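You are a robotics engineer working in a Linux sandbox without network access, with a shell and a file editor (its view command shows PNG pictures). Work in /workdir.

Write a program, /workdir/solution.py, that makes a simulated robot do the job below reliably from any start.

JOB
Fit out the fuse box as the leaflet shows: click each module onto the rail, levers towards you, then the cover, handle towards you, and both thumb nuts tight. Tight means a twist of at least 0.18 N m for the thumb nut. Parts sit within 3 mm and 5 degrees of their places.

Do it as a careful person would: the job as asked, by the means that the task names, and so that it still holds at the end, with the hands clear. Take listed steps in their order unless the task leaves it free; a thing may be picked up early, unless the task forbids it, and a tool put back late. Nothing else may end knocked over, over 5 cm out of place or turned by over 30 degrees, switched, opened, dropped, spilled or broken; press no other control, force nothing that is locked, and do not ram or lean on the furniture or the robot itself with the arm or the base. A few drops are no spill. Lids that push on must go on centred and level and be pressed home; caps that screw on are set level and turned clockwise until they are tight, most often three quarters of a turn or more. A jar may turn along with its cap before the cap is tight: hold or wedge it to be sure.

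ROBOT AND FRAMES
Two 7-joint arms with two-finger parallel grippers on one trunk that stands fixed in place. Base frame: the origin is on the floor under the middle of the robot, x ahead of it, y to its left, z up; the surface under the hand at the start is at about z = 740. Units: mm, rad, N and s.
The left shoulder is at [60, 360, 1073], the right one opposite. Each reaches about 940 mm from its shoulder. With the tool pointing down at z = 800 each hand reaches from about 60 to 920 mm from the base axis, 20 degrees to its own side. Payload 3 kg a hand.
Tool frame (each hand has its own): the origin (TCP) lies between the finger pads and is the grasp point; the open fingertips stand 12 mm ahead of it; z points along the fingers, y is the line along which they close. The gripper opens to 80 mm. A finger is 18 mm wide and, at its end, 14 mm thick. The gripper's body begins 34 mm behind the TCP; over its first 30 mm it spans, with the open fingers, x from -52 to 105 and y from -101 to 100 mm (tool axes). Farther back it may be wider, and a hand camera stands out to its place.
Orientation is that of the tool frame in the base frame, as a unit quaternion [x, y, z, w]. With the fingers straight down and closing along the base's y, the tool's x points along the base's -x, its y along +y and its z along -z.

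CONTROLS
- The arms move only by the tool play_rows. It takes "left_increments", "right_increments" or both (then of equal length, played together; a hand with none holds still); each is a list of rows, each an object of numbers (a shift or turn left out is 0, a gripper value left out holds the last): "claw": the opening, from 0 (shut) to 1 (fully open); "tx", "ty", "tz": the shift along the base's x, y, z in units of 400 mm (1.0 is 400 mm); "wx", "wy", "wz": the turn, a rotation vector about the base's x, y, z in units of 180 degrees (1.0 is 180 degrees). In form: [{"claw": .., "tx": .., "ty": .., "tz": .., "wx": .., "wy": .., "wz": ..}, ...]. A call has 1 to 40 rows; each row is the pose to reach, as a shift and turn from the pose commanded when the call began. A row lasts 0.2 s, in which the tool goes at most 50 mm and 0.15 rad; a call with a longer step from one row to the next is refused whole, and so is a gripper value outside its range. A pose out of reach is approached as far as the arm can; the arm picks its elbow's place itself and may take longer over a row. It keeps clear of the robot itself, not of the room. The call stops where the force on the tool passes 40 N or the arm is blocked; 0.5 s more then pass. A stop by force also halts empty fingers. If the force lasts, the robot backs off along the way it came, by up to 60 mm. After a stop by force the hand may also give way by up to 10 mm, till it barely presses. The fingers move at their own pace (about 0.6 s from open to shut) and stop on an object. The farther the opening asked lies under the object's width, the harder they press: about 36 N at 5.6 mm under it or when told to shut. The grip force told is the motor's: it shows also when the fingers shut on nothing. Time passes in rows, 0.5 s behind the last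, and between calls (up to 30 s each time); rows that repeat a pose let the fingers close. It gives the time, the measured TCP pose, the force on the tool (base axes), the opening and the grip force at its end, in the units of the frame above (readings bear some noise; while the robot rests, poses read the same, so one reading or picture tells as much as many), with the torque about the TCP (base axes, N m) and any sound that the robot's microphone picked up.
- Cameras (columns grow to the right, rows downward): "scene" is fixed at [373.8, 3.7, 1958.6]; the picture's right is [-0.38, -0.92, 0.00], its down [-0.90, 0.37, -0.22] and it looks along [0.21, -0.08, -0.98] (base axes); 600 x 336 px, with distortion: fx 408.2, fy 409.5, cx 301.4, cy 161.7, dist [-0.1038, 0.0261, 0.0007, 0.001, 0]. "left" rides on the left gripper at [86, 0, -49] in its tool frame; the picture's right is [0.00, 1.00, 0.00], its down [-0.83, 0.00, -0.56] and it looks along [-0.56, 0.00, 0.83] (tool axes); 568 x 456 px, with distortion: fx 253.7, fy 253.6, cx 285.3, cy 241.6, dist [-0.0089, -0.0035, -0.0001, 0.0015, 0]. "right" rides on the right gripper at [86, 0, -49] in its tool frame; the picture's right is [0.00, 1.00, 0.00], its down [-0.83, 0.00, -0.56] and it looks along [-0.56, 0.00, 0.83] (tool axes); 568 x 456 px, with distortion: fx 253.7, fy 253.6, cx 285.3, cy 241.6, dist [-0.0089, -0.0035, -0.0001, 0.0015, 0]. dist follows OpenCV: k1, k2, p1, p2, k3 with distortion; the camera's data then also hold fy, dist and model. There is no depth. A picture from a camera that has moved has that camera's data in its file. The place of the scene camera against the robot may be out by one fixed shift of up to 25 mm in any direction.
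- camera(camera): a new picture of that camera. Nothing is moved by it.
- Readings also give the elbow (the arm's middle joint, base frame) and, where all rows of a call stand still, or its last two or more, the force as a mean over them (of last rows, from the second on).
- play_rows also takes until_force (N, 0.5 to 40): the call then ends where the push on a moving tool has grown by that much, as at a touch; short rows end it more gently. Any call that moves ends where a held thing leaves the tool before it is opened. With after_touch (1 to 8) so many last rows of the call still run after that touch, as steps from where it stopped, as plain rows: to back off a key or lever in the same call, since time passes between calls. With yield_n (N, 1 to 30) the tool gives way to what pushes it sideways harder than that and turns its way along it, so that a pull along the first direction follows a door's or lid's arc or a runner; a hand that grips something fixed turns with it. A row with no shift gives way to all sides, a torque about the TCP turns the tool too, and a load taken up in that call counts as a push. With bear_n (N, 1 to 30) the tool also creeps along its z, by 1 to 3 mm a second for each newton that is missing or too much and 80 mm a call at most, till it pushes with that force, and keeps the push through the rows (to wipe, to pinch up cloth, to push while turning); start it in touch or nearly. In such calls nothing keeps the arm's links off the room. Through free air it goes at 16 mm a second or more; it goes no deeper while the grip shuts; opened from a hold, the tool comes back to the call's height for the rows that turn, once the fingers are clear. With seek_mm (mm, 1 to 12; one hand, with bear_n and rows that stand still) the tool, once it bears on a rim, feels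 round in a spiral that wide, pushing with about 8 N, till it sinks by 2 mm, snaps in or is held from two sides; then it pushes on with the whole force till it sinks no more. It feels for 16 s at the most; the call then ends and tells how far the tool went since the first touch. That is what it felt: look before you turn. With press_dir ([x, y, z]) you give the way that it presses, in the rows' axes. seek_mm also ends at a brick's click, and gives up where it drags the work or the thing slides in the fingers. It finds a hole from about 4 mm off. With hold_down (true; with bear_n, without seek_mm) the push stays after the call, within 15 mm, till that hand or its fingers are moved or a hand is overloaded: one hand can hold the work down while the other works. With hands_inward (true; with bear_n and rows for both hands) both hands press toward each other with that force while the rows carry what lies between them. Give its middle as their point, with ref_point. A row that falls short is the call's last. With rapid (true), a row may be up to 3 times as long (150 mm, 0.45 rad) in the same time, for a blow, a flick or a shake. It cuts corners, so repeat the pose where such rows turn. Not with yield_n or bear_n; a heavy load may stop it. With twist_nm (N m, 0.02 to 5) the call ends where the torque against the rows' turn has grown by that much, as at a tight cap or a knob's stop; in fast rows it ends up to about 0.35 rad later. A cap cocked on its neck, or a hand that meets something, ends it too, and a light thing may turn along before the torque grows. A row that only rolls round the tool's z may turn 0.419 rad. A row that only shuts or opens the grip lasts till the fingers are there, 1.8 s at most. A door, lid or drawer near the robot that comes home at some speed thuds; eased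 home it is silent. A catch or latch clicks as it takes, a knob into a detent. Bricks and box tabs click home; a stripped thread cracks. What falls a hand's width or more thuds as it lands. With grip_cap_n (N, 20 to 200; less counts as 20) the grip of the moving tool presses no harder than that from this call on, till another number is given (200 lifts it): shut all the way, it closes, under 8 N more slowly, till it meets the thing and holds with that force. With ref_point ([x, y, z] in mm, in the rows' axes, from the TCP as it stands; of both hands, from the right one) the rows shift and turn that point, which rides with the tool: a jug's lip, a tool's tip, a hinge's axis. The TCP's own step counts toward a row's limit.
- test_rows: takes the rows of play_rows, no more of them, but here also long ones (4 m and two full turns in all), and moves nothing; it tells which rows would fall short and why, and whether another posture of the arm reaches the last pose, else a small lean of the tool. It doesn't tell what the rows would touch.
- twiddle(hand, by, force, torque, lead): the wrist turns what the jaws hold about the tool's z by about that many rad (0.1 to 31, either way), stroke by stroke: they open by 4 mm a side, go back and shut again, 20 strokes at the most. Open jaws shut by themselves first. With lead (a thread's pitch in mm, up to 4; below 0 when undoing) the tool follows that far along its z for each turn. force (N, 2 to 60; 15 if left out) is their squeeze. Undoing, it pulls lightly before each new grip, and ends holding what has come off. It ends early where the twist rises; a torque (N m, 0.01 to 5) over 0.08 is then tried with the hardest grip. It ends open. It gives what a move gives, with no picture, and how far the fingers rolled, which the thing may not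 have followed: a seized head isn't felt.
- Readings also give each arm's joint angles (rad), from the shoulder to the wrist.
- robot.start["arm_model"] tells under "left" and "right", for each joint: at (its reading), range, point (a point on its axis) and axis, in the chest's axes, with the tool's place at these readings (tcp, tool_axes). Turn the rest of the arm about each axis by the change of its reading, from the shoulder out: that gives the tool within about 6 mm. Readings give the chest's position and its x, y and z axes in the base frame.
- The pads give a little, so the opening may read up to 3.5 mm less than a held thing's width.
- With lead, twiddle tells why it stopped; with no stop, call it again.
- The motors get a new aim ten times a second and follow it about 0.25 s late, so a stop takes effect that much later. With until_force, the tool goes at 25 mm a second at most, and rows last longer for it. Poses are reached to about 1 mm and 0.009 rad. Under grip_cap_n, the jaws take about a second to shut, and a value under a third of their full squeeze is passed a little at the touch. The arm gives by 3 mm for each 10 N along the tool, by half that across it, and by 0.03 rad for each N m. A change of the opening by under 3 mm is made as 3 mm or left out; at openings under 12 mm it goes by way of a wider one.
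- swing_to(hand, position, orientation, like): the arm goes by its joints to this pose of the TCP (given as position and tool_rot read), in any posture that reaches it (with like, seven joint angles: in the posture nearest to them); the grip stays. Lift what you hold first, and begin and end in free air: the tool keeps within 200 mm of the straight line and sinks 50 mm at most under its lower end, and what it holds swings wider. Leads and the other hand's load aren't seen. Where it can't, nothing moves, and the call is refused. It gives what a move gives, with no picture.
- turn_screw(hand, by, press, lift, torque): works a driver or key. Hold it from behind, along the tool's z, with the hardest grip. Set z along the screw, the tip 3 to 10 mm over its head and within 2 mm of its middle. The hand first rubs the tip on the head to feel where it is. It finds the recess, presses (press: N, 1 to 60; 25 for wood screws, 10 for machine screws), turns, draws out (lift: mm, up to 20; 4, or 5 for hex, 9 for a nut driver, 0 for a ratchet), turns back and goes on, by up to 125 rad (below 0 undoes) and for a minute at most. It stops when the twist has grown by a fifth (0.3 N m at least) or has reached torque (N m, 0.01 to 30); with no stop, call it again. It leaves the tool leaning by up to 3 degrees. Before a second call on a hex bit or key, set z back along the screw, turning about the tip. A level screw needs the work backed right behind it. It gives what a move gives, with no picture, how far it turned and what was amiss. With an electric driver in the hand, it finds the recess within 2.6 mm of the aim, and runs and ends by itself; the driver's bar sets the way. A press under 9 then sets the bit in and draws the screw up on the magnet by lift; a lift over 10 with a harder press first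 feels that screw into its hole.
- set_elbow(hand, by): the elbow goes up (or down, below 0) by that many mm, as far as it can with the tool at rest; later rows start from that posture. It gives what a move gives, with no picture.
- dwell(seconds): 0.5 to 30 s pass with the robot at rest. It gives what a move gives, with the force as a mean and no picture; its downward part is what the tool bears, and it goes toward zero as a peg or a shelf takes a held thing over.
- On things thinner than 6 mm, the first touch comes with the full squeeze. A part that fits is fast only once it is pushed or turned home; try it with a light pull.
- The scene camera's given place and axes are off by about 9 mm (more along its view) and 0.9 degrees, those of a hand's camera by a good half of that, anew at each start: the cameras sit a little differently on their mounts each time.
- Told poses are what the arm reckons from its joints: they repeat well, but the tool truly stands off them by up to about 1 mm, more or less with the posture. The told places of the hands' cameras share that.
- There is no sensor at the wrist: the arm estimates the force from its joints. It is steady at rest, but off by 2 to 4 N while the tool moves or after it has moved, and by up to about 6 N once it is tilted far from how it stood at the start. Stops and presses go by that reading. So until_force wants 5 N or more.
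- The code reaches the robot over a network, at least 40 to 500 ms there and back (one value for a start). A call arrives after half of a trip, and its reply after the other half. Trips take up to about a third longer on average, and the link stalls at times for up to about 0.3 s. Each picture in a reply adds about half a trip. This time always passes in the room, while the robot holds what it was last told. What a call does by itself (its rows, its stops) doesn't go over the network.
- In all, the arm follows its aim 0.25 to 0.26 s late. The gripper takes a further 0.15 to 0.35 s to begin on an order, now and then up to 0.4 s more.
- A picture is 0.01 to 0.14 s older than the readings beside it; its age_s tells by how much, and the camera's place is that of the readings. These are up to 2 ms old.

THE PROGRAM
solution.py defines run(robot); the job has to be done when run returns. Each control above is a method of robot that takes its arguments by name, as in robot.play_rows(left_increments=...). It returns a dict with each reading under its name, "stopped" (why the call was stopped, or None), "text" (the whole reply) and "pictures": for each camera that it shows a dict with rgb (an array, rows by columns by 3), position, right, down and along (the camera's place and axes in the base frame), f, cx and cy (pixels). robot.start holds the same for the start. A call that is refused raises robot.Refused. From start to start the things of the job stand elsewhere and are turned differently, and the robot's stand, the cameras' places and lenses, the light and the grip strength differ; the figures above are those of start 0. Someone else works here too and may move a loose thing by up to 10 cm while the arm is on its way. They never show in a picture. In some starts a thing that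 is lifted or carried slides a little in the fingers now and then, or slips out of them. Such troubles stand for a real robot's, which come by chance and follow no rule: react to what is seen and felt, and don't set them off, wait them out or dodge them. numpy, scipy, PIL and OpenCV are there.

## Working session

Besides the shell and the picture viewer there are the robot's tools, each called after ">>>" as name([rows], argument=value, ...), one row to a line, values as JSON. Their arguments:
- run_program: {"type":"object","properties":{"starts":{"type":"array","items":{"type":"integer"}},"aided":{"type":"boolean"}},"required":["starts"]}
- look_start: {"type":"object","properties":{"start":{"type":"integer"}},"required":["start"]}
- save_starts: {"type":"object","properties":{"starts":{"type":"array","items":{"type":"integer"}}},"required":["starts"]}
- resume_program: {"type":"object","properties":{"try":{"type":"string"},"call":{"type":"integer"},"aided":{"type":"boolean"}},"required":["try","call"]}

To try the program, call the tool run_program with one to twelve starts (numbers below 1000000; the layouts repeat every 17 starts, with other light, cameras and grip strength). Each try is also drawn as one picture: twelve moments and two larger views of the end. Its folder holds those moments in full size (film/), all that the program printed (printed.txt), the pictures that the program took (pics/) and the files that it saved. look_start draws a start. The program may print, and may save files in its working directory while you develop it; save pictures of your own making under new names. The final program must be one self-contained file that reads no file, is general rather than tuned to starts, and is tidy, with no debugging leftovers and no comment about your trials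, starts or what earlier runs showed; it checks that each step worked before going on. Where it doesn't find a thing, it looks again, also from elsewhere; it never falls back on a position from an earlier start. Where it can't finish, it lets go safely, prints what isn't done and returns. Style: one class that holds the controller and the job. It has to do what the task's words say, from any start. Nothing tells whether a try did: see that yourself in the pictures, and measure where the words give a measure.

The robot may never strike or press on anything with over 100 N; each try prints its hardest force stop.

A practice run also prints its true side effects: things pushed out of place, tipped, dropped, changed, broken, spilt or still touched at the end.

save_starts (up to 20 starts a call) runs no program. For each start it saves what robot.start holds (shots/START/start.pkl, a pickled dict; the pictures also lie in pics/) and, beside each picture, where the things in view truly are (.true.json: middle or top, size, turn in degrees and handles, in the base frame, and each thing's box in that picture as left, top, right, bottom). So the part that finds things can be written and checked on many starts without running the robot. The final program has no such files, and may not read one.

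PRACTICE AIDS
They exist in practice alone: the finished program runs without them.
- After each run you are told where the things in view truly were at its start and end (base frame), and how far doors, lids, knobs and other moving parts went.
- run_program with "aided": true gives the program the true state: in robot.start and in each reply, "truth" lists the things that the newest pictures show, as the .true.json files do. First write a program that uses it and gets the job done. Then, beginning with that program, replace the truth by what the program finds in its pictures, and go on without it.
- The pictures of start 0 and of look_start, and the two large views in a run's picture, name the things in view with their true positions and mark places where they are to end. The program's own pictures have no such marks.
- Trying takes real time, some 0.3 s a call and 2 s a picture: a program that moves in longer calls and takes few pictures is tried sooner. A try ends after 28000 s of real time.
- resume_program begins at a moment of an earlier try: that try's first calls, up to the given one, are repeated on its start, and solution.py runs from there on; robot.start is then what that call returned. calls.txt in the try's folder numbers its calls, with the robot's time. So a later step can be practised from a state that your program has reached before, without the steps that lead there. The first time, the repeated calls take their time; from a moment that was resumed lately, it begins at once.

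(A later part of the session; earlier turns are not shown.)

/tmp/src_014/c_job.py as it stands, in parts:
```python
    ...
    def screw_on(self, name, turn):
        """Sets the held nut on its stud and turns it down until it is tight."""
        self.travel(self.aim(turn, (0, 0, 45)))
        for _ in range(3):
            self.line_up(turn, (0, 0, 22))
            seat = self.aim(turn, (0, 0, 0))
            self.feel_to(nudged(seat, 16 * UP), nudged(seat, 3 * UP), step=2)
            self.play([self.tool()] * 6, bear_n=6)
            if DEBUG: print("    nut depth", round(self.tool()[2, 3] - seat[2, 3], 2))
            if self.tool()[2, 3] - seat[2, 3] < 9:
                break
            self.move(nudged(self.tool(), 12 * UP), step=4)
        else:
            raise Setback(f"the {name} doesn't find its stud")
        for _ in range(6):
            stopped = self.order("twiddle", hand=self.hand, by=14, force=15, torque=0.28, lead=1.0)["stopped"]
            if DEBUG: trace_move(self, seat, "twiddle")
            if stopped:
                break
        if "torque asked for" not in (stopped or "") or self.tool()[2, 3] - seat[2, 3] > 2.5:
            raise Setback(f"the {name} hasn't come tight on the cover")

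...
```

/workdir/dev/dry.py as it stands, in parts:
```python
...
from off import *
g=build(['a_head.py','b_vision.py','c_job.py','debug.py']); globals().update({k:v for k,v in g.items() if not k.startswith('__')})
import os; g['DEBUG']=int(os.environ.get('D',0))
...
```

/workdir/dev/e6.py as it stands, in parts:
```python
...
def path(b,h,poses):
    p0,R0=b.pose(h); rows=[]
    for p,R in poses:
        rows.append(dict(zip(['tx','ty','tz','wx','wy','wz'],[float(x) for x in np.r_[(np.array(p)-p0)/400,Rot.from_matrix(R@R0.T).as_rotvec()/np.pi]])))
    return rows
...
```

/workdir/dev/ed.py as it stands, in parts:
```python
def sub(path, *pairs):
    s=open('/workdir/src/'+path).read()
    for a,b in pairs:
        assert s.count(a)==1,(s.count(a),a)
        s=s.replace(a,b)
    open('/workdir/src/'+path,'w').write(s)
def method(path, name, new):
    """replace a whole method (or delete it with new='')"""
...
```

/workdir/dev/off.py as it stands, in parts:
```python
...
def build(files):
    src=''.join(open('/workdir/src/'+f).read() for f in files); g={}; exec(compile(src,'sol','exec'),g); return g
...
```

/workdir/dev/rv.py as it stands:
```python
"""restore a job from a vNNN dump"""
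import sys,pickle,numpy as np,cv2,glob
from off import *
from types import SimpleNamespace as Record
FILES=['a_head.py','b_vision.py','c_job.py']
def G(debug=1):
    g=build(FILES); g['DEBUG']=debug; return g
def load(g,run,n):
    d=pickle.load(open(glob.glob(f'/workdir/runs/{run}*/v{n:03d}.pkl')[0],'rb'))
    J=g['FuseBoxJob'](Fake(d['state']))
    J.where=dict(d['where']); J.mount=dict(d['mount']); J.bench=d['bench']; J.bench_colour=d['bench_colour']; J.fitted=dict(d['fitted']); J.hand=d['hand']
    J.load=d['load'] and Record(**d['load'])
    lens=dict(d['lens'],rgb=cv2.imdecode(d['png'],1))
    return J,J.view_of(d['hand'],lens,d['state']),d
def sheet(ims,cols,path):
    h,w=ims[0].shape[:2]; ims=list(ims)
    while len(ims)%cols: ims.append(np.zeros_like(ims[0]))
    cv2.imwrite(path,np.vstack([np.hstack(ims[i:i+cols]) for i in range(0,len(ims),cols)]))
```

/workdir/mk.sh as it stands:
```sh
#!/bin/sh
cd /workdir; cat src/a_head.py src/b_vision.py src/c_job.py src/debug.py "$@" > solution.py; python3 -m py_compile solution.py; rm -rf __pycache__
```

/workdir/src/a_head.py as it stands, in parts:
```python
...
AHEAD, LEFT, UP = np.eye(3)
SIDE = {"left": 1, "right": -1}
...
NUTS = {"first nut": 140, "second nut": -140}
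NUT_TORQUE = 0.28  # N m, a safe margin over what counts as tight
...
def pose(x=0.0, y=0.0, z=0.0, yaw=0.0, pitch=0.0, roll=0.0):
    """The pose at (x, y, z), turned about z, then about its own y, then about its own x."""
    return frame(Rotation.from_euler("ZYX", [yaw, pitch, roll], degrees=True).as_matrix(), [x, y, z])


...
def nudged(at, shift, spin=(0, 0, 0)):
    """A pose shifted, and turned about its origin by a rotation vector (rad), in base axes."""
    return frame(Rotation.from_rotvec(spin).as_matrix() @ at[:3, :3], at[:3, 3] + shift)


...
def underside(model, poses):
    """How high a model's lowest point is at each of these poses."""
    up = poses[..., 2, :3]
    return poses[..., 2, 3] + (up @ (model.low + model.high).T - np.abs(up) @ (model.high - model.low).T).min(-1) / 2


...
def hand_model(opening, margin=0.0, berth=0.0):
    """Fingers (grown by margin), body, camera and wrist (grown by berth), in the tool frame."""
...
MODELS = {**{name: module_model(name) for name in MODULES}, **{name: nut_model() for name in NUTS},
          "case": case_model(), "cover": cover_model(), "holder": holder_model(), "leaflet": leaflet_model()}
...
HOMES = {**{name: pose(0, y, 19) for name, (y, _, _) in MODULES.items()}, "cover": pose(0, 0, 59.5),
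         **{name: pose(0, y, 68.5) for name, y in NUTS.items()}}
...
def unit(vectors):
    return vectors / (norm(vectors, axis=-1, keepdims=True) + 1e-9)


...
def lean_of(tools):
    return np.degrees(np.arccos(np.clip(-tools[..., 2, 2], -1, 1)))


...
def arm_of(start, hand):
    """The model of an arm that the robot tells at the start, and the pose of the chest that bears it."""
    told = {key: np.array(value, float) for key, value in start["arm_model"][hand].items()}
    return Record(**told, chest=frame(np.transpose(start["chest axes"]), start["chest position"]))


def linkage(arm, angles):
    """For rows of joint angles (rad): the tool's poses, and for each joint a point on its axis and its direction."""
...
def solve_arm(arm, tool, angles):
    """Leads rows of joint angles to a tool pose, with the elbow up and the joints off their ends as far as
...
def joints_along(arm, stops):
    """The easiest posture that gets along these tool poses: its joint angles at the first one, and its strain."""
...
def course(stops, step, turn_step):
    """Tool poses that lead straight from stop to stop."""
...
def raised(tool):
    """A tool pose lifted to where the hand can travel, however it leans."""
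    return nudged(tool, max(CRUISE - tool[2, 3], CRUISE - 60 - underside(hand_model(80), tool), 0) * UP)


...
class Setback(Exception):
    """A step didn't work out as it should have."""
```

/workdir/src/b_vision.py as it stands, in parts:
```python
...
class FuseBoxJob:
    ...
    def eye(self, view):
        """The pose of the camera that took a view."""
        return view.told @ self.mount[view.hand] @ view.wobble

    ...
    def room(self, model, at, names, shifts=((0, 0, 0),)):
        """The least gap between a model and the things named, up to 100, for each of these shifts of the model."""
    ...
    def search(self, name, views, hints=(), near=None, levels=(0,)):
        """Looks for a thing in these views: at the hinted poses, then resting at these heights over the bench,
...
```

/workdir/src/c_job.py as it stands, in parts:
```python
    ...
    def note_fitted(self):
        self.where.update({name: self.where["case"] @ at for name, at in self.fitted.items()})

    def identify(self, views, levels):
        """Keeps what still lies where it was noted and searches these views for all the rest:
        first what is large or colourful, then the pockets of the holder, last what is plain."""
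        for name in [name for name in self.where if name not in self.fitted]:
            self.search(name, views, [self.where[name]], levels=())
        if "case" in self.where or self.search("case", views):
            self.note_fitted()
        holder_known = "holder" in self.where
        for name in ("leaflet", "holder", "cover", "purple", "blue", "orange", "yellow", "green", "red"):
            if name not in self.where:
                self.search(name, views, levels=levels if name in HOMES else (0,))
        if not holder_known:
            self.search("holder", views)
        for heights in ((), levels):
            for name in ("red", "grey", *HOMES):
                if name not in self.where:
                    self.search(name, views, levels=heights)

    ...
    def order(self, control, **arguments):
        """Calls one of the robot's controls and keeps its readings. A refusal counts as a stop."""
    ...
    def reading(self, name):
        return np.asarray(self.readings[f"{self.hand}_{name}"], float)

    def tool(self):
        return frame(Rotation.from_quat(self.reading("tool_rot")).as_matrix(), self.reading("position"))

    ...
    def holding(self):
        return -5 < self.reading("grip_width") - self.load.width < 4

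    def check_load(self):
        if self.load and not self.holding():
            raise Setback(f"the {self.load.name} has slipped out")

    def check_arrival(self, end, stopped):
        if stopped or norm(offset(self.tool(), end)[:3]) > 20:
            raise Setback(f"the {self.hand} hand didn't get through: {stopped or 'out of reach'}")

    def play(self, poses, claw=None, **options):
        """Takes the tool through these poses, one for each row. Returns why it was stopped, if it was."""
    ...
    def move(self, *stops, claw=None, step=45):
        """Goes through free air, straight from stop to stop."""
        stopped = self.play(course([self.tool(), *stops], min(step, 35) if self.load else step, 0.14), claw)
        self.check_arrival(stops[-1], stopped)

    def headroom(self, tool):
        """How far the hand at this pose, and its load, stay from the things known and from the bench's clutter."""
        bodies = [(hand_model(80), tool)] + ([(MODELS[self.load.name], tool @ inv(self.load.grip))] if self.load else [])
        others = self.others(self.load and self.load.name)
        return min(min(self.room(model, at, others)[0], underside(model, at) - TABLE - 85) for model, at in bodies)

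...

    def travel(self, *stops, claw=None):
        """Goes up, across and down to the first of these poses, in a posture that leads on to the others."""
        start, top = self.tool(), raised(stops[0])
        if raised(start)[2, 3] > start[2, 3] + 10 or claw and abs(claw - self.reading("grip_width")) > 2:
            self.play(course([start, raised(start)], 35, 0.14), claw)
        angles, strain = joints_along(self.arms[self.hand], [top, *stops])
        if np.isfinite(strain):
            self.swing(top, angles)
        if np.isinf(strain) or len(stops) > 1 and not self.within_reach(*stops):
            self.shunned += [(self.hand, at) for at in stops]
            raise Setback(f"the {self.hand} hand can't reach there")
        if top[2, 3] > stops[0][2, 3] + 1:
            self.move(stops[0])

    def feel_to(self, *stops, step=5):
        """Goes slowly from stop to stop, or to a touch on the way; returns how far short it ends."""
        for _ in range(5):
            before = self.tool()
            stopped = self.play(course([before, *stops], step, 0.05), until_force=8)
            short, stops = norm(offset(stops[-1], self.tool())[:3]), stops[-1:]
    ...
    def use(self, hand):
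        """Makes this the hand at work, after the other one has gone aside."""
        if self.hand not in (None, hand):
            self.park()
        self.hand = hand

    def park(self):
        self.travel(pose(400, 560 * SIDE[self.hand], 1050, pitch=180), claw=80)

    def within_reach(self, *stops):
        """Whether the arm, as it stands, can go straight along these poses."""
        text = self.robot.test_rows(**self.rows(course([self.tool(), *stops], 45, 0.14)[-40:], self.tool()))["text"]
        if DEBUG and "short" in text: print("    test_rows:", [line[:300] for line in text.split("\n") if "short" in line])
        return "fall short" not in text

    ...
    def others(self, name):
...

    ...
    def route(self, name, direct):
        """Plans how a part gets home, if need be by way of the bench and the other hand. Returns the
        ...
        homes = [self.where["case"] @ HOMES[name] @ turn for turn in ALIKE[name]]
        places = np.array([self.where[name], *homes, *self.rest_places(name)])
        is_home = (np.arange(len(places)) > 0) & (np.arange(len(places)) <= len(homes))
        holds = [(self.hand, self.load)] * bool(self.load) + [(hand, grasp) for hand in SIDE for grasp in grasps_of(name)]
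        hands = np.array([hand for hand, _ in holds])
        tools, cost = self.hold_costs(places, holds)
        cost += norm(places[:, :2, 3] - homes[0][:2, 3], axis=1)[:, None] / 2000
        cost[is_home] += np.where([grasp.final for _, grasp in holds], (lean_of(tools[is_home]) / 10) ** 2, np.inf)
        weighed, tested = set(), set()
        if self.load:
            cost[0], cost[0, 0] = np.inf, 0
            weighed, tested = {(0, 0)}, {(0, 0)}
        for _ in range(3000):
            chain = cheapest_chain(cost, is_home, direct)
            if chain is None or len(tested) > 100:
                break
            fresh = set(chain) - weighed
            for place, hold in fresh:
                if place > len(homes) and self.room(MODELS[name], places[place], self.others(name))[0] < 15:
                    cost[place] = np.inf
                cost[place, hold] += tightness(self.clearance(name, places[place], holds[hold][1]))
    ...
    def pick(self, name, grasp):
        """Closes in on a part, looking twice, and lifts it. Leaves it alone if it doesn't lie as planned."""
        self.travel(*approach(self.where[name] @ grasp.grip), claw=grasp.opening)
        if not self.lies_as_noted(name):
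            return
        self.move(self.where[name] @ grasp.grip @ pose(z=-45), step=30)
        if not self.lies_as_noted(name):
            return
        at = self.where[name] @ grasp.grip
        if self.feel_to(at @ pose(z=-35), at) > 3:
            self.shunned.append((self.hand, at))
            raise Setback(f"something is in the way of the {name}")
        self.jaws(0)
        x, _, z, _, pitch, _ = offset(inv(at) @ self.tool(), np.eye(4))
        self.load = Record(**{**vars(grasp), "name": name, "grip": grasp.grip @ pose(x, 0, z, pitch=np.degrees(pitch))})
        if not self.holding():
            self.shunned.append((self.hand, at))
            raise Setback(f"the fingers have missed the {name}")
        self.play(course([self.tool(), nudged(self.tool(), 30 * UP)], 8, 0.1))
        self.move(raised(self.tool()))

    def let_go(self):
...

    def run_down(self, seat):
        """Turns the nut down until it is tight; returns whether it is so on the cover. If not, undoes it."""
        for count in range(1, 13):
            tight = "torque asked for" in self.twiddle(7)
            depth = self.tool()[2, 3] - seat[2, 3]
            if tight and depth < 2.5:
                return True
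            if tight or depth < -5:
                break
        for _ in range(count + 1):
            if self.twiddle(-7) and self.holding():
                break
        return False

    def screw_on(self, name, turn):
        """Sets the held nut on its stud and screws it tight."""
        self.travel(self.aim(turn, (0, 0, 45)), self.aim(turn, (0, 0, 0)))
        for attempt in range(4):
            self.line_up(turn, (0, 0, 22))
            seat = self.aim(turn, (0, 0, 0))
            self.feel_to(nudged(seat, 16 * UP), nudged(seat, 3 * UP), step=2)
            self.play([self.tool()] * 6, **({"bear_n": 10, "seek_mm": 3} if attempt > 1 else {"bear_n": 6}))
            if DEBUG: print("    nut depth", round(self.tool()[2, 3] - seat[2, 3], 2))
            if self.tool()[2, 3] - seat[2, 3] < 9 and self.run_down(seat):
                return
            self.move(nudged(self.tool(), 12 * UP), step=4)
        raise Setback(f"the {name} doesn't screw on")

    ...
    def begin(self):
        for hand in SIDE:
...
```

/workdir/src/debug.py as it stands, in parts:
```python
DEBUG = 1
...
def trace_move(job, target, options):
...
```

```bash
cd /workdir; cat > dev/jumps.py <<'E'
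import re,glob,numpy as np
for f in sorted(glob.glob('runs/*/printed.txt')):
    last={}; out=[]; touched=set(); 
    for i,l in enumerate(open(f)):
        m=re.match(r'\s+found ([a-z ]+?) [-\d.]+ [-\d.]+ \[(.*?)\]',l)
        if m:
            n=m[1]; p=np.array(m[2].split(),float)
            if n in last and np.linalg.norm(p-last[n])>12 and n not in touched and n not in('leaflet',): out.append((i+1,n,last[n].round(),p.round()))
            last[n]=p; touched.discard(n)
        m=re.match(r'\s+(grip|drag) ([a-z]+( nut)?)',l)
        if m: touched.add(m[2])
        m=re.match(r'Setback: the ([a-z]+( nut)?) has slipped',l)
        if m: touched.add(m[1])
    print(f, len(out)); 
    for o in out[:6]: print('    ',*o)
E
python3 dev/jumps.py
```

```text
runs/003_start0/printed.txt 0
runs/004_start7/printed.txt 0
runs/005_start0/printed.txt 0
runs/006_start0/printed.txt 0
runs/007_start0/printed.txt 0
runs/008_start17/printed.txt 0
runs/008_start18/printed.txt 0
runs/008_start19/printed.txt 0
runs/008_start20/printed.txt 0
runs/008_start21/printed.txt 0
runs/008_start22/printed.txt 0
runs/008_start23/printed.txt 0
runs/008_start24/printed.txt 0
runs/008_start25/printed.txt 0
runs/009_start26/printed.txt 0
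runs/009_start27/printed.txt 0
runs/009_start28/printed.txt 0
runs/009_start29/printed.txt 0
runs/009_start30/printed.txt 0
runs/009_start31/printed.txt 0
runs/009_start32/printed.txt 0
runs/009_start33/printed.txt 0
runs/010_start27/printed.txt 0
runs/011_start44/printed.txt 0
runs/012_start44/printed.txt 0
runs/013_start51/printed.txt 1
     1002 second nut [ 487. -442.  740.] [ 542. -425.  740.]
runs/013_start52/printed.txt 1
     229 black [652. 322. 747.] [681. 136. 813.]
runs/013_start61/printed.txt 0
runs/013_start66/printed.txt 1
     761 red [791.  65. 758.] [796.  29. 758.]
runs/014_start69/printed.txt 2
     380 grey [866. 456. 758.] [876. 539. 758.]
     430 grey [876. 539. 758.] [798. 538. 758.]
runs/014_start73/printed.txt 1
     424 blank [627. 302. 753.] [614. 314. 748.]
runs/014_start80/printed.txt 4
     517 grey [873. 195. 758.] [888. 132. 758.]
     569 grey [888. 133. 758.] [789. 314. 758.]
     847 red [873.  14. 760.] [891.  36. 758.]
     900 red [892.  36. 757.] [910. 197. 758.]
runs/014_start83/printed.txt 1
     536 red [792.  66. 758.] [811. 304. 758.]
runs/015_start0/printed.txt 0
runs/016_start100/printed.txt 3
     679 grey [760. 341. 758.] [762. 360. 753.]
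     690 grey [762. 360. 753.] [760. 341. 758.]
     778 red [792.  66. 758.] [812. 306. 758.]
runs/016_start89/printed.txt 0
runs/016_start90/printed.txt 1
     387 blank [626. 302. 752.] [612. 311. 748.]
runs/016_start97/printed.txt 2
     562 grey [872. 195. 758.] [793. 314. 758.]
     680 red [873.  15. 762.] [889.  90. 758.]
```

```bash
cd /workdir/dev; export OMP_NUM_THREADS=1 OPENBLAS_NUM_THREADS=1; cat off.py | head -40; cat > sw.py <<'E'
from off import *
import re,glob
g=build(['a_head.py']); globals().update({k:v for k,v in g.items() if not k.startswith('__')})
st=pickle.load(open('/workdir/shots/4/start.pkl','rb')); arms={h[0]:arm_of(st,h) for h in SIDE}
def meas(arm,a,b):
    T=linkage(arm,np.linspace(a,b,25))[0]; p=T[:,:3,3]; d=unit(p[-1]-p[0]); r=p-p[0]
    t=np.clip(r@d,0,norm(p[-1]-p[0]))
    return round(min(p[0,2],p[-1,2])-p[:,2].min()), round(norm(r-np.outer(t,d),axis=1).max())
print(meas(arms['l'],[0.12,0.88,-0.14,1.33,1.42,0.36,1.58],[0.57,0.34,-0.01,1.95,-0.34,0.62,0.16]))
res=[]
for f in glob.glob('/workdir/runs/016*/printed.txt'):
    last={}
    for l in open(f):
        m=re.match(r'\s+> (\w) .*swing \[(.*?)\] got \[(.*?)\]',l)
        if m:
            a,b=(np.array(m[i].split(),float) for i in (2,3))
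            if m[1] in last and np.abs(a-b).max()<0.3: res.append(meas(arms[m[1]],last[m[1]],b))
            last[m[1]]=b
        elif re.match(r'\s+> (\w) ',l): last.pop(l.split()[1],None)
print(len(res),sorted(res)[-8:],sorted(res,key=lambda r:r[1])[-8:])
E
python3 sw.py
```

```text
import sys,pickle,glob,time,numpy as np,cv2
np.set_printoptions(precision=2,suppress=True,linewidth=220)
def build(files):
    src=''.join(open('/workdir/src/'+f).read() for f in files); g={}; exec(compile(src,'sol','exec'),g); return g
class Fake:
    class Refused(Exception): pass
    def __init__(s,start): s.start=start
def folder(k): return glob.glob(f'/workdir/runs/00[89]_start{k}/')[0]
def pics(k): return [pickle.load(open(p,'rb')) for p in sorted(glob.glob(folder(k)+'p0*.pkl'))]
def handof(d): return 'left' if np.linalg.norm(np.array(d['position'])-d['state']['left_position'])<150 else 'right'
def truthposes(g,truths):
    T={}
    for t in truths: T[t['name']+(str(round(t['centre'][0]/5)) if 'nut' in t['name'] else '')]=t
    pose=g['pose']; W={}; nuts=list(g['NUTS'])
    for n,t in T.items():
        x,y,z=t['centre']; yaw=t['yaw']+90
        if 'case' in n: W['case']=pose(x,y,740,yaw)
        elif 'cover' in n: W['cover']=pose(x,y,t['foot_top_z'][0],yaw)
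        elif 'holder' in n: W['holder']=pose(x,y,740,yaw)
        elif 'leaflet' in n: W['leaflet']=pose(x,y,740,yaw)@pose(-96,0,0,pitch=20)
        elif 'nut' in n:
            if nuts: W[nuts.pop(0)]=pose(x,y,t['foot_top_z'][0])
        else:
            k=n.split()[0]; h=34 if k=='blank' else 37.5
            if t['tilt']<20: W[k]=pose(x,y,z-h,yaw)
            else: W[k]=[pose(x,y,z,t['yaw']+s*r,0,r)@pose(0,0,-h) for r in (90,-90) for s in (1,-1)]
    return W
def draw(g,J,v,names=None,scale=2,rot=True):
    im=cv2.resize(np.asarray(v.lens['rgb'])[:,:,::-1].copy(),None,fx=scale,fy=scale,interpolation=cv2.INTER_CUBIC)
    for n in names or J.where:
        m=J.match_edges(v,n,2)
        if m is None: continue
        uv=g['project'](v.lens,g['carry'](np.linalg.inv(J.eye(v))@J.where[n],m.points))
        for u,e in zip(uv,m.miss): cv2.circle(im,tuple(int(x) for x in np.round((u+.5)*scale-.5)),1,(0,255,255) if e<1 else (0,0,255),-1)
    return cv2.rotate(im,cv2.ROTATE_180) if rot else im
(0, 54)
289 [(0, 26), (0, 27), (0, 27), (0, 27), (0, 29), (0, 31), (0, 34), (1, 6)] [(0, 26), (0, 26), (0, 27), (0, 27), (0, 27), (0, 29), (0, 31), (0, 34)]
```

```bash
cd /workdir; grep -n "swing_to" runs/016_start89/calls.txt | tail -22 | head -6 | cut -c1-600; cat > /tmp/exp.py <<'E'


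def run(robot):
    J = FuseBoxJob(robot)
    arm = J.arms["left"]
    def go(q, tag):
        T = linkage(arm, np.array([q], float))[0][0]
        r = J.order("swing_to", hand="left", position=T[:3, 3].tolist(), like=list(map(float, q)), orientation=Rotation.from_matrix(T[:3, :3]).as_quat().tolist())
        print(tag, T[:3, 3].round(), "stopped:", r["stopped"], J.reading("joint angles"), flush=True)
        return not r["stopped"]
    A = np.array([0.12, 0.88, -0.14, 1.33, 1.42, 0.36, 1.58]); B = np.array([0.57, 0.34, -0.01, 1.95, -0.34, 0.62, 0.16])
    def series():
        go(A, "A")
        if go(B, "B"):
            go(A, "back")
        for s in (0.75, 0.5, 0.25):
            if go(A + s * (B - A), f"share {s}"):
                go(B, " on to B")
                break
    J.use("right"); J.use("left")
    series()
    J.park()
    J.begin()
    leg = J.route("black", True)
    J.use(leg.hand); J.pick("black", leg.grasp)
    print("hand", J.hand)
    series()
E
./mk.sh /tmp/exp.py
```

```text
179:179 316.5 s swing_to
188:188 330.9 s swing_to
211:211 363.9 s swing_to
213:213 366.8 s swing_to
215:215 369.0 s swing_to
217:217 372.4 s swing_to
```

>>> run_program(starts=[89], aided=true)

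```text
start 89: the program ran to its end; ended at 131 s after 53 calls; force stops 0; side effects: fb cooker is still touched; picture: runs/017_start89/film.png
truly, at the start (base frame, mm): fuse box case middle [781.0, 7.0, 779.0], turned -90.0 degrees; fuse box cover middle [842.0, -457.0, 755.0], turned 25.0 degrees; red isolator middle [887.0, 257.0, 784.0], turned -113.0 degrees; grey trip switch middle [597.0, 236.0, 758.0], turned -86.0 degrees; black breaker middle [809.0, 371.0, 784.0], turned -113.0 degrees; purple breaker middle [908.0, 306.0, 784.0], turned -113.0 degrees; blue breaker middle [777.0, 294.0, 784.0], turned -113.0 degrees; orange breaker middle [842.0, 449.0, 784.0], turned -113.0 degrees; yellow breaker middle [925.0, 346.0, 784.0], turned -113.0 degrees; green breaker middle [826.0, 410.0, 784.0], turned -113.0 degrees; blank module middle [618.0, 463.0, 749.0], turned -116.0 degrees; thumb nut middle [711.0, -322.0, 748.0], turned 115.0 degrees; thumb nut middle [640.0, -170.0, 748.0], turned -69.0 degrees
truly, at the end (base frame, mm): fuse box case middle [781.0, 7.0, 779.0], turned -90.0 degrees; fuse box cover middle [842.0, -457.0, 755.0], turned 25.0 degrees; red isolator middle [887.0, 257.0, 784.0], turned -113.0 degrees; grey trip switch middle [597.0, 236.0, 758.0], turned -86.0 degrees; black breaker middle [638.0, 22.0, 952.0], turned -39.0 degrees; purple breaker middle [908.0, 306.0, 784.0], turned -113.0 degrees; blue breaker middle [777.0, 294.0, 784.0], turned -113.0 degrees; orange breaker middle [842.0, 449.0, 784.0], turned -113.0 degrees; yellow breaker middle [925.0, 346.0, 784.0], turned -113.0 degrees; green breaker middle [826.0, 410.0, 784.0], turned -113.0 degrees; blank module middle [618.0, 463.0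, 749.0], turned -116.0 degrees; thumb nut middle [711.0, -322.0, 748.0], turned 115.0 degrees; thumb nut middle [640.0, -170.0, 748.0], turned -69.0 degrees
-22 of 1
    found blue 0.95 0.36 [776.7 293.6 746.5] [0. 0. 1.] -23 of 1
    found orange 0.88 0.12 [842.3 448.3 746.7] [0. 0. 1.] -23 of 1
    found yellow 0.93 0.16 [926.9 348.2 746.9] [0.03 0.04 1.  ] -21 of 1
    found green 0.83 0.14 [826.1 409.8 745.8] [-0. -0.  1.] -22 of 1
    found red 0.98 0.31 [886.7 256.5 746.3] [ 0.01 -0.    1.  ] -23 of 1
    found holder 0.88 0.27 [862.3 347.9 740. ] [-0. -0.  1.] -23 of 1
    found black 0.9 0.2 [809.7 371.4 746. ] [-0.  0.  1.] -22 of 1
    found grey 0.92 0.62 [599.8 197.9 757.6] [-0. -1.  0.] 4 of 3
    found blank 0.88 1.01 [603.5 432.3 748.5] [-0.  1. -0.] 154 of 3
    found first nut 0.99 0.62 [ 711.  -321.8  740. ] [-0.  0.  1.] -83 of 2
    found second nut 0.95 0.66 [ 640.  -170.6  740. ] [-0.  0.  1.] -32 of 2
  plan black weighed (8, 2) cpu 34
      0 left part [810. 372. 746.] [0. 0. 1.] grip [ 0.  3. 61.] w 45 lean 0 yaw -112 posture [665.  52. -68.] cost 0.26
      1 left part [781.  25. 759.] [0. 0. 1.] grip [ 0.  3. 61.] w 45 lean 0 yaw -90 posture [707.  64. -20.] cost 3.59
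      > l [620.  399.6 979.6] miss [0. 0. 0. 0. 0. 0.] F [-1.1  0.4 -2.5] w 58.0 
      > l [810.6 374.2 920. ] miss [ 0.  -0.2 -0.5 -0.2 -0.1  0.2] F [-1.3 -0.3 -0.6] w 58.0 swing [-0.02  0.8   0.    1.26 -0.    1.08 -1.97] got [-0.04  0.8   0.03  1.26 -0.03  1.08 -1.96]
  [v015] left [810.6 374.  919.5] t 104.5 cpu 34
    found black 0.95 0.08 [809.4 370.4 746.5] [-0. -0.  1.] -23 of 1
      > l [810.7 373.4 852.5] miss [ 0.4  0.5  1.1  0.2  0.1 -0.4] F [ 0.  -0.2 -0.8] w 58.0 
  [v016] left [811.1 373.9 853.6] t 106.8 cpu 34
    found black 0.88 0.14 [809.5 370.5 747.3] [-0. -0.  1.] -23 of 1
      > l [810.8 373.4 808.3] miss [-0.8 -0.3 -0.7  0.2  0.   0.1] F [ 0.2  1.  -0.9] w 58.0 {'until_force': 8}
      > l [810.  373.1 807.6] miss [-0.1  0.1  0.   0.   0.   0. ] F [-0.2  1.2  0.4] w 44.6 
      > l [809.9 373.2 837.6] miss [ 0.6 -0.2 -0.2  0.   0.   0. ] F [-3.   0.9 -3.3] w 44.6 
      > l [810.5 373.  920. ] miss [-0.1 -0.1 -0.9  0.   0.2 -0. ] F [-0.8  0.5 -3.2] w 44.6 
hand left
A [896. 360. 921.] stopped: it found no way there; nothing moved [-0.05  0.81  0.05  1.25 -0.04  1.09 -1.97]
B [629.  22. 973.] stopped: None [ 0.57  0.34 -0.01  1.95 -0.34  0.62  0.15]
back [896. 360. 921.] stopped: None [ 0.11  0.88 -0.13  1.33  1.41  0.36  1.58]
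share 0.75 [711.  68. 963.] stopped: None [ 0.46  0.47 -0.04  1.8   0.11  0.55  0.52]
 on to B [629.  22. 973.] stopped: None [ 0.59  0.34 -0.04  1.95 -0.33  0.61  0.15]
```

```bash
cd /workdir; head -12 runs/017_start89/printed.txt | cut -c1-200
```

```text
      > r [ 400. -560. 1050.] miss [-0.5 -0.3 -0.1  0.2 -0.2  0. ] F [ 2.5  0.1 -0.1] w 80.0 swing [-0.53 -0.45 -0.    2.58  0.    1.   -0.53] got [-0.52 -0.45 -0.01  2.58 -0.    1.   -0.53]
A [896. 360. 921.] stopped: None [ 0.11  0.88 -0.12  1.33  1.41  0.35  1.58]
B [629.  22. 973.] stopped: None [ 0.59  0.34 -0.03  1.95 -0.33  0.61  0.15]
back [896. 360. 921.] stopped: None [ 0.11  0.88 -0.12  1.33  1.42  0.35  1.58]
share 0.75 [711.  68. 963.] stopped: None [ 0.48  0.48 -0.07  1.79  0.12  0.56  0.5 ]
 on to B [629.  22. 973.] stopped: None [ 0.57  0.34 -0.01  1.95 -0.35  0.62  0.17]
      > l [ 400.  560. 1050.] miss [-0.8 -0.2 -0.1  0.1  0.  -0.1] F [ 2.8 -1.3 -1.2] w 80.0 swing [-0.53 -0.45 -0.    2.58  0.    1.   -0.53] got [-0.52 -0.45 -0.01  2.59 -0.01  1.   -0.53]
      > l [ 400.  560. 1050.] miss [-0.4 -0.4 -0.1  0.1  0.1 -0.2] F [ 2.6 -1.4 -1.1] w 80.0 swing [-0.53 -0.45 -0.    2.58  0.    1.   -0.53] got [-0.52 -0.45 -0.01  2.58 -0.01  1.   -0.53]
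      > r [ 480. -520. 1000.] miss [-0.7 -0.4  0.3  0.1  0.1 -0. ] F [ 1.2 -0.3  0.6] w 80.0 swing [-0.34 -0.11 -0.    2.37 -0.07  1.05 -0.31] got [-0.34 -0.12 -0.01  2.37 -0.07  1.06 -0.31]
  [v001] right [ 479.3 -520.4 1000.3] t 23.6 cpu 1
      > r [ 730. -500. 1000.] miss [ 0.2  0.4  0.3 -0.1  0.  -0.2] F [ 1.4 -0.7  0.3] w 80.0 swing [-0.2   0.54  0.    1.48 -0.02  1.22 -0.19] got [-0.2   0.54 -0.    1.48 -0.02  1.22 -0.19]
  [v002] right [ 730.2 -499.6 1000.3] t 27.3 cpu 1
```

```bash
cd /workdir/dev; export OMP_NUM_THREADS=1 OPENBLAS_NUM_THREADS=1; sed -i 's/J=g\[.FuseBoxJob.\](Fake(d\[.state.\]))/J=g["FuseBoxJob"](Fake({**pickle.load(open("\/workdir\/shots\/4\/start.pkl","rb")),**d["state"]}))/' rv.py; cat > sw2.py <<'E'
from rv import *
g=G(0); globals().update({k:v for k,v in g.items() if not k.startswith('__') and k!='load'})
A = np.array([0.12, 0.88, -0.14, 1.33, 1.42, 0.36, 1.58]); B = np.array([0.57, 0.34, -0.01, 1.95, -0.34, 0.62, 0.16]); S=np.array([-0.05,0.81,0.05,1.25,-0.04,1.09,-1.97])
L=np.array([-0.1,-0.24,0.04,2.85,2.25,0.47,0.54])
for run,n,name,a,b in (('016_start89',62,'yellow',A,B),('016_start89',62,'yellow',A,L),('017_start89',16,'black',S,A),('017_start89',16,'black',S,B),('017_start89',16,'black',B,A)):
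    J,v,d=load(g,run,n); arm=J.arms['left']
    grip=inv(J.where[name])@v.tool@pose(z=45)
    T,P,_=linkage(arm,np.linspace(a,b,13))
    print(name,a,b)
    print(' z',T[:,2,3].round(),'lean',lean_of(T).round())
    print(' hand',np.array([J.room(hand_model(17),t,J.others(name))[0] for t in T]).round(),underside(hand_model(17),T).round())
    print(' load',np.array([J.room(MODELS[name],t@inv(grip),J.others(name))[0] for t in T]).round(),underside(MODELS[name],T@inv(grip)).round())
    p=T[:,:3,3]; dd=unit(p[-1]-p[0]); r=p-p[0]; t=np.clip(r@dd,0,norm(p[-1]-p[0])); print(' dev',norm(r-np.outer(t,dd),axis=1).round())
E
python3 sw2.py
```

```text
yellow [ 0.12  0.88 -0.14  1.33  1.42  0.36  1.58] [ 0.57  0.34 -0.01  1.95 -0.34  0.62  0.16]
 z [921. 929. 936. 941. 946. 951. 954. 957. 960. 963. 966. 969. 973.] lean [51. 48. 44. 40. 37. 33. 29. 25. 21. 18. 17. 17. 19.]
 hand [ 85.  89.  93.  97. 100. 100. 100. 100. 100. 100. 100. 100. 100.] [906. 910. 910. 911. 914. 922. 932. 936. 940. 945. 951. 953. 955.]
 load [ 74.  71.  76.  78.  84.  79.  76.  72.  61.  71.  83.  95. 100.] [886. 889. 890. 890. 889. 888. 886. 885. 885. 886. 888. 891. 896.]
 dev [ 0. 18. 32. 43. 50. 54. 54. 50. 44. 36. 25. 13.  0.]
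yellow [ 0.12  0.88 -0.14  1.33  1.42  0.36  1.58] [-0.1  -0.24  0.04  2.85  2.25  0.47  0.54]
 z [921. 928. 934. 939. 944. 947. 949. 950. 948. 945. 939. 932. 921.] lean [51. 51. 51. 51. 52. 52. 52. 52. 52. 52. 52. 52. 51.]
 hand [ 85.  93. 100. 100. 100. 100. 100. 100. 100. 100. 100. 100. 100.] [906. 913. 919. 924. 928. 931. 933. 934. 932. 929. 924. 917. 907.]
 load [ 74.  75.  81.  88. 100. 100. 100. 100. 100. 100. 100. 100. 100.] [886. 893. 900. 905. 910. 913. 915. 915. 914. 911. 905. 897. 887.]
 dev [ 0. 11. 19. 26. 30. 33. 33. 32. 30. 25. 19. 11.  0.]
black [-0.05  0.81  0.05  1.25 -0.04  1.09 -1.97] [ 0.12  0.88 -0.14  1.33  1.42  0.36  1.58]
 z [916. 915. 915. 916. 918. 921. 924. 926. 927. 928. 927. 924. 921.] lean [ 0.  6. 12. 17. 23. 28. 32. 36. 40. 44. 47. 49. 51.]
 hand [83. 85. 82. 86. 86. 87. 75. 72. 63. 69. 72. 77. 84.] [904. 901. 900. 901. 900. 900. 896. 890. 884. 880. 886. 899. 906.]
 load [34. 38. 36. 40. 38. 36. 33. 32. 32. 34. 39. 46. 52.] [854. 851. 852. 855. 854. 853. 852. 852. 853. 856. 861. 867. 874.]
 dev [ 0. 16. 28. 38. 44. 48. 48. 46. 40. 33. 24. 13.  0.]
black [-0.05  0.81  0.05  1.25 -0.04  1.09 -1.97] [ 0.57  0.34 -0.01  1.95 -0.34  0.62  0.16]
 z [916. 922. 927. 933. 938. 943. 948. 953. 958. 962. 966. 970. 973.] lean [ 0.  2.  3.  5.  7.  9. 10. 12. 13. 15. 16. 17. 19.]
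 hand [ 83.  88.  92.  98. 100. 100. 100. 100. 100. 100. 100. 100. 100.] [904. 909. 914. 919. 923. 928. 932. 936. 940. 944. 948. 951. 955.]
 load [ 34.  37.  42.  48.  60.  62.  69.  77.  83.  90.  99. 100. 100.] [854. 859. 863. 868. 872. 876. 880. 884. 888. 892. 896. 901. 905.]
 dev [ 0. 11. 20. 28. 33. 36. 37. 36. 33. 28. 21. 12.  0.]
black [ 0.57  0.34 -0.01  1.95 -0.34  0.62  0.16] [ 0.12  0.88 -0.14  1.33  1.42  0.36  1.58]
 z [973. 969. 966. 963. 960. 957. 954. 951. 946. 941. 936. 929. 921.] lean [19. 17. 17. 18. 21. 25. 29. 33. 37. 40. 44. 48. 51.]
 hand [100. 100. 100. 100. 100. 100. 100. 100. 100.  97.  93.  89.  84.] [955. 953. 951. 945. 940. 936. 932. 922. 914. 911. 910. 910. 906.]
 load [100. 100.  98.  89.  78.  67.  61.  62.  72.  64.  52.  52.  52.] [905. 906. 904. 896. 889. 884. 880. 877. 875. 874. 873. 874. 874.]
 dev [ 0. 13. 25. 36. 44. 50. 54. 54. 50. 43. 32. 18.  0.]
```

```bash
cd /workdir; tail -12 runs/017_start89/calls.txt; cat > /tmp/exp.py <<'E'


def run(robot):
    st = _pickle.load(open("/workdir/shots/4/start.pkl", "rb")) if "arm_model" not in robot.start else robot.start
    robot.start = {**st, **robot.start}
    J = FuseBoxJob(robot)
    J.hand = "left"
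    arm = J.arms["left"]
    def go(q, tag):
        T = linkage(arm, np.array([q], float))[0][0]
        r = J.order("swing_to", hand="left", position=T[:3, 3].tolist(), like=list(map(float, q)), orientation=Rotation.from_matrix(T[:3, :3]).as_quat().tolist())
        print(tag, T[:3, 3].round(), "stopped:", r["stopped"], J.reading("joint angles"), r["time_s"], J.reading("grip_width"), flush=True)
        return not r["stopped"]
    A = np.array([0.12, 0.88, -0.14, 1.33, 1.42, 0.36, 1.58]); B = np.array([0.57, 0.34, -0.01, 1.95, -0.34, 0.62, 0.16])
    S = J.reading("joint angles")
    for s in (1, 1, 0.9, 0.8, 0.7, 0.6, 0.5, 0.4):
        if go(S + s * (A - S), f"share {s}"):
            if go(A, " on to A"):
                if not go(S, " back to S"):
                    go(S + s * (A - S), " back half")
            go(S, " back to S")
            break
    for roll in (3.9, 3.5, 3.2, 2.8):
        if go(S + roll * np.eye(7)[6], f"roll {roll}"):
            break
    for roll in (0, 0.1, -0.1):
        go(A, "A")
        go(B + roll * np.eye(7)[6], f"B {roll}")
E
./mk.sh /tmp/exp.py
```

```text
41 105.1 s camera
42 106.8 s play_rows
43 107.1 s camera
44 110.3 s play_rows
45 112.0 s play_rows
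46 113.5 s play_rows
47 115.0 s play_rows
48 116.6 s dwell
49 120.4 s swing_to
50 126.3 s swing_to
51 129.7 s swing_to
52 131.2 s swing_to
```

>>> resume_program(try="017_start89", call=47, aided=true)

```text
start 89: the program ran to its end; ended at 174 s after 26 calls; force stops 0; side effects: fb cooker is still touched; picture: runs/018_start89/film.png
truly, at the start (base frame, mm): fuse box case middle [781.0, 7.0, 779.0], turned -90.0 degrees; fuse box cover middle [842.0, -457.0, 755.0], turned 25.0 degrees; red isolator middle [887.0, 257.0, 784.0], turned -113.0 degrees; grey trip switch middle [597.0, 236.0, 758.0], turned -86.0 degrees; black breaker middle [809.0, 371.0, 784.0], turned -113.0 degrees; purple breaker middle [908.0, 306.0, 784.0], turned -113.0 degrees; blue breaker middle [777.0, 294.0, 784.0], turned -113.0 degrees; orange breaker middle [842.0, 449.0, 784.0], turned -113.0 degrees; yellow breaker middle [925.0, 346.0, 784.0], turned -113.0 degrees; green breaker middle [826.0, 410.0, 784.0], turned -113.0 degrees; blank module middle [618.0, 463.0, 749.0], turned -116.0 degrees; thumb nut middle [711.0, -322.0, 748.0], turned 115.0 degrees; thumb nut middle [640.0, -170.0, 748.0], turned -69.0 degrees
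truly, at the end (base frame, mm): fuse box case middle [781.0, 7.0, 779.0], turned -90.0 degrees; fuse box cover middle [842.0, -457.0, 755.0], turned 25.0 degrees; red isolator middle [887.0, 257.0, 784.0], turned -113.0 degrees; grey trip switch middle [597.0, 236.0, 758.0], turned -86.0 degrees; black breaker middle [911.0, 354.0, 904.0], turned 157.0 degrees; purple breaker middle [908.0, 306.0, 784.0], turned -113.0 degrees; blue breaker middle [777.0, 294.0, 784.0], turned -113.0 degrees; orange breaker middle [842.0, 449.0, 784.0], turned -113.0 degrees; yellow breaker middle [925.0, 346.0, 784.0], turned -113.0 degrees; green breaker middle [826.0, 410.0, 784.0], turned -113.0 degrees; blank module middle [618.0, 463.0, 749.0], turned -116.0 degrees; thumb nut middle [711.0, -322.0, 748.0], turned 115.0 degrees; thumb nut middle [640.0, -170.0, 748.0], turned -69.0 degrees; breaker holder middle [863.0, 349.0, 752.0], turned -113.0 degrees; leaflet middle [1070.0, -21.0, 873.0], turned -89.0 degrees
share 1 [896. 360. 921.] stopped: it found no way there; nothing moved [-0.05  0.81  0.05  1.25 -0.04  1.09 -1.97] 116.6 44.6
share 1 [896. 360. 921.] stopped: it found no way there; nothing moved [-0.05  0.81  0.05  1.25 -0.04  1.09 -1.96] 118.1 44.6
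share 0.9 [897. 346. 925.] stopped: it found no way there; nothing moved [-0.05  0.81  0.05  1.25 -0.04  1.09 -1.97] 119.7 44.6
share 0.8 [894. 334. 928.] stopped: it found no way there; nothing moved [-0.05  0.81  0.05  1.25 -0.04  1.09 -1.96] 121.3 44.6
share 0.7 [889. 324. 929.] stopped: it found no way there; nothing moved [-0.05  0.81  0.05  1.25 -0.04  1.09 -1.97] 122.9 44.6
share 0.6 [881. 318. 928.] stopped: it found no way there; nothing moved [-0.05  0.81  0.05  1.25 -0.04  1.09 -1.97] 124.5 44.6
share 0.5 [871. 316. 925.] stopped: None [ 0.02  0.84 -0.02  1.29  0.67  0.72 -0.18] 128.1 44.6
 on to A [896. 360. 921.] stopped: None [ 0.1   0.88 -0.11  1.33  1.4   0.34  1.58] 132.0 44.6
 back to S [810. 373. 920.] stopped: it found no way there; nothing moved [ 0.1   0.88 -0.11  1.33  1.4   0.34  1.58] 133.6 44.6
 back half [871. 316. 925.] stopped: None [ 0.02  0.84 -0.03  1.29  0.67  0.72 -0.19] 137.7 44.6
 back to S [810. 373. 920.] stopped: None [-0.05  0.81  0.05  1.25 -0.04  1.1  -1.96] 141.3 44.6
roll 3.9 [810. 373. 920.] stopped: None [-0.04  0.8   0.03  1.25 -0.02  1.09  1.93] 147.5 44.6
A [896. 360. 921.] stopped: None [ 0.12  0.88 -0.13  1.33  1.42  0.35  1.57] 150.5 44.6
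B 0 [629.  22. 973.] stopped: None [ 0.58  0.34 -0.02  1.95 -0.33  0.62  0.15] 156.3 44.6
A [896. 360. 921.] stopped: None [ 0.1   0.88 -0.12  1.33  1.4   0.36  1.58] 162.1 44.6
B 0.1 [629.  22. 973.] stopped: None [ 0.59  0.34 -0.03  1.95 -0.33  0.62  0.25] 167.3 44.6
A [896. 360. 921.] stopped: None [ 0.1   0.88 -0.12  1.33  1.4   0.36  1.59] 172.6 44.6
B -0.1 [629.  22. 973.] stopped: it found no way there; nothing moved [ 0.1   0.88 -0.12  1.33  1.4   0.36  1.59] 174.2 44.6
```

```bash
cd /workdir; rm -rf /tmp/src_016; cp -r src /tmp/src_016; cat > /tmp/e1.py <<'E'
import sys; sys.path.insert(0,'/workdir/dev')
from ed import *
method('c_job.py','swing','''
    def swing(self, end, angles, splits=3):
        """Goes by the joints to a pose with these joint angles. Goes in two legs where the robot
        declines to do it in one, and by a higher way where the direct one is close."""
        arm, line = self.arms[self.hand], np.linspace(self.reading("joint angles"), angles, 13)
        tools = linkage(arm, line)[0]
        room = np.array([self.headroom(tool) for tool in tools])
        if room.min() < min(room[0], room[-1], 20) - 5:
            by_way_of = nudged(tools[room.argmin()], 70 * UP - 40 * AHEAD)
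            (there,), (strain,) = solve_arm(arm, by_way_of, line[[room.argmin()]])
            if DEBUG: print("    via", room.round(), by_way_of[:3, 3], strain)
            if splits and np.isfinite(strain):
                self.swing(by_way_of, there, splits - 1)
                return self.swing(end, angles, splits - 1)
            if room.min() < min(room[0], room[-1], 0):
                raise Setback(f"there is no free way for the {self.hand} hand")
        stopped = self.order("swing_to", hand=self.hand, position=end[:3, 3].tolist(), like=angles.tolist(),
                             orientation=Rotation.from_matrix(end[:3, :3]).as_quat().tolist())["stopped"]
        if DEBUG: trace_move(self, end, f"swing {angles} got {self.reading('joint angles')} {stopped or ''}")
        self.check_load()
        if stopped and splits and np.abs(self.reading("joint angles") - line[0]).max() < 0.03:
            self.swing(tools[6], line[6], splits - 1)
            return self.swing(end, angles, splits - 1)
        self.check_arrival(end, stopped)
''')
method('c_job.py','travel','''
    def travel(self, *stops, claw=None):
        """Goes up, across and down to the first of these poses, in a posture that leads on to the others."""
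        start, top = self.tool(), raised(stops[0])
        if raised(start)[2, 3] > start[2, 3] + 10 or claw and abs(claw - self.reading("grip_width")) > 2:
            self.play(course([start, raised(start)], 35, 0.14), claw)
        try:
            angles, strain = joints_along(self.arms[self.hand], [top, *stops])
            if np.isfinite(strain):
                self.swing(top, angles)
            if np.isinf(strain) or len(stops) > 1 and not self.within_reach(*stops):
                raise Setback(f"the {self.hand} hand can't reach there")
        except Setback:
            if not self.load or self.holding():
                self.shunned += [(self.hand, at) for at in stops]
            raise
        if top[2, 3] > stops[0][2, 3] + 1:
            self.move(stops[0])
''')
method('c_job.py','twiddle','''
    def twiddle(self, turn, torque):
        """Turns the nut between the fingers by that many rad; returns why that ended early, if it did."""
        stopped = self.order("twiddle", hand=self.hand, by=turn, force=15, torque=torque, lead=turn / abs(turn))["stopped"]
        if DEBUG: trace_move(self, self.tool(), "twiddle")
        if self.reading("grip_width") < self.load.width / 2:
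            raise Setback(f"the {self.load.name} is no longer between the fingers")
        return stopped or ""

    def on_stud(self, name):
        """Whether this is a nut that stands on its stud."""
        x, y, z = (inv(self.where["case"] @ HOMES[name]) @ self.where[name])[:3, 3]
        return name in NUTS and np.hypot(x, y) < 4 and -4 < z < 9

    def unscrew(self):
        """Undoes the nut between the fingers until it comes off its stud."""
        for _ in range(9):
            if self.twiddle(-7, 2 * NUT_TORQUE) and self.holding():
                return
        raise Setback(f"the {self.load.name} doesn't come off its stud")
''')
method('c_job.py','run_down','''
    def run_down(self):
        """Turns the nut until it is tight. If that happens within its first turns, it has only jammed."""
        for turns in range(9):
            if "torque asked for" in self.twiddle(7, NUT_TORQUE):
                if turns < 3:
                    raise Setback(f"the {self.load.name} has jammed")
                return
        raise Setback(f"the {self.load.name} doesn't get tight")
''')
sub('c_job.py',
('''            if self.tool()[2, 3] - seat[2, 3] < 9 and self.run_down(seat):
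                return
''','''            if self.tool()[2, 3] - seat[2, 3] < 9:
                return self.run_down()
'''),
('''raise Setback(f"the {name} doesn't screw on")''','''raise Setback(f"the {name} doesn't go onto its stud")'''),
('''            raise Setback(f"the fingers have missed the {name}")
''','''            raise Setback(f"the fingers have missed the {name}")
        if self.on_stud(name):
            self.unscrew()
'''),
('''        weighed, tested = set(), set()
        if self.load:
''','''        weighed, tested = set(), set()
        if self.on_stud(name):
            cost[0] += np.where([grasp.final for _, grasp in holds], 0, np.inf)
        if self.load:
'''),
('''        for name in [name for name in self.where if name not in self.fitted]:
            self.search(name, views, [self.where[name]], levels=())
        if "case" in self.where or self.search("case", views):
            self.note_fitted()
''','''        self.find_case(views)
        for name in [name for name in self.where if name not in ("case", *self.fitted)]:
            self.search(name, views, [self.where[name]], levels=())
'''),
('''    def identify(self, views, levels):''','''    def find_case(self, views):
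        """Looks for the case as it is now, with all that has been fitted in it."""
        noted = [self.where["case"]] if "case" in self.where else []
        self.where = {name: at for name, at in self.where.items() if name not in ("case", *self.fitted)}
        if self.search(CASE_WITH[len(self.fitted)], views, noted):
            self.where["case"] = self.where.pop(CASE_WITH[len(self.fitted)])
            self.note_fitted()

    def identify(self, views, levels):'''),
)
E
python3 /tmp/e1.py; grep -n '"case"' src/b_vision.py; cd dev; python3 - <<'E'
import time
t=time.time()
from off import *
g=build(['a_head.py']); print(time.time()-t)
t=time.time(); g['case_model'](); print(time.time()-t)
E
```

```text
330:        if name in ("leaflet", "holder", "case"):
410:        rough = next(self.proposals("case", evidence, None, (0,), MODELS["case"].rests), None)
413:        rough = self.polish("case", rough, evidence, [8, 8, 0, 0, 0, 0.1])
416:            if coarse_index(each.view, carry(inv(self.eye(each.view)) @ rough, MODELS["case"].corners))[1].mean() > 0.4:
417:                self.where["case"] = self.polish("case", rough, [each], [6, 6, 5, 0, 0, 0.02])
418:                own = self.fit([each.view], {"case": (self.where["case"], np.eye(3), [5, 5, 5, 0.01, 0.01, 0.05])}, (6, 4, 3, 2))
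419:                if DEBUG: print("   cal", each.view.hand, round(support(own), 2), self.where["case"][:3, 3])
421:        self.where["case"] = rough
422:        priors = {"case": self.resting("case"), **self.mount_priors()}
428:        del self.where["case"]
437:                  for name, at in self.where.items() if name in (*MODULES, "case", "cover")}
0.8843300342559814
0.0657036304473877
```

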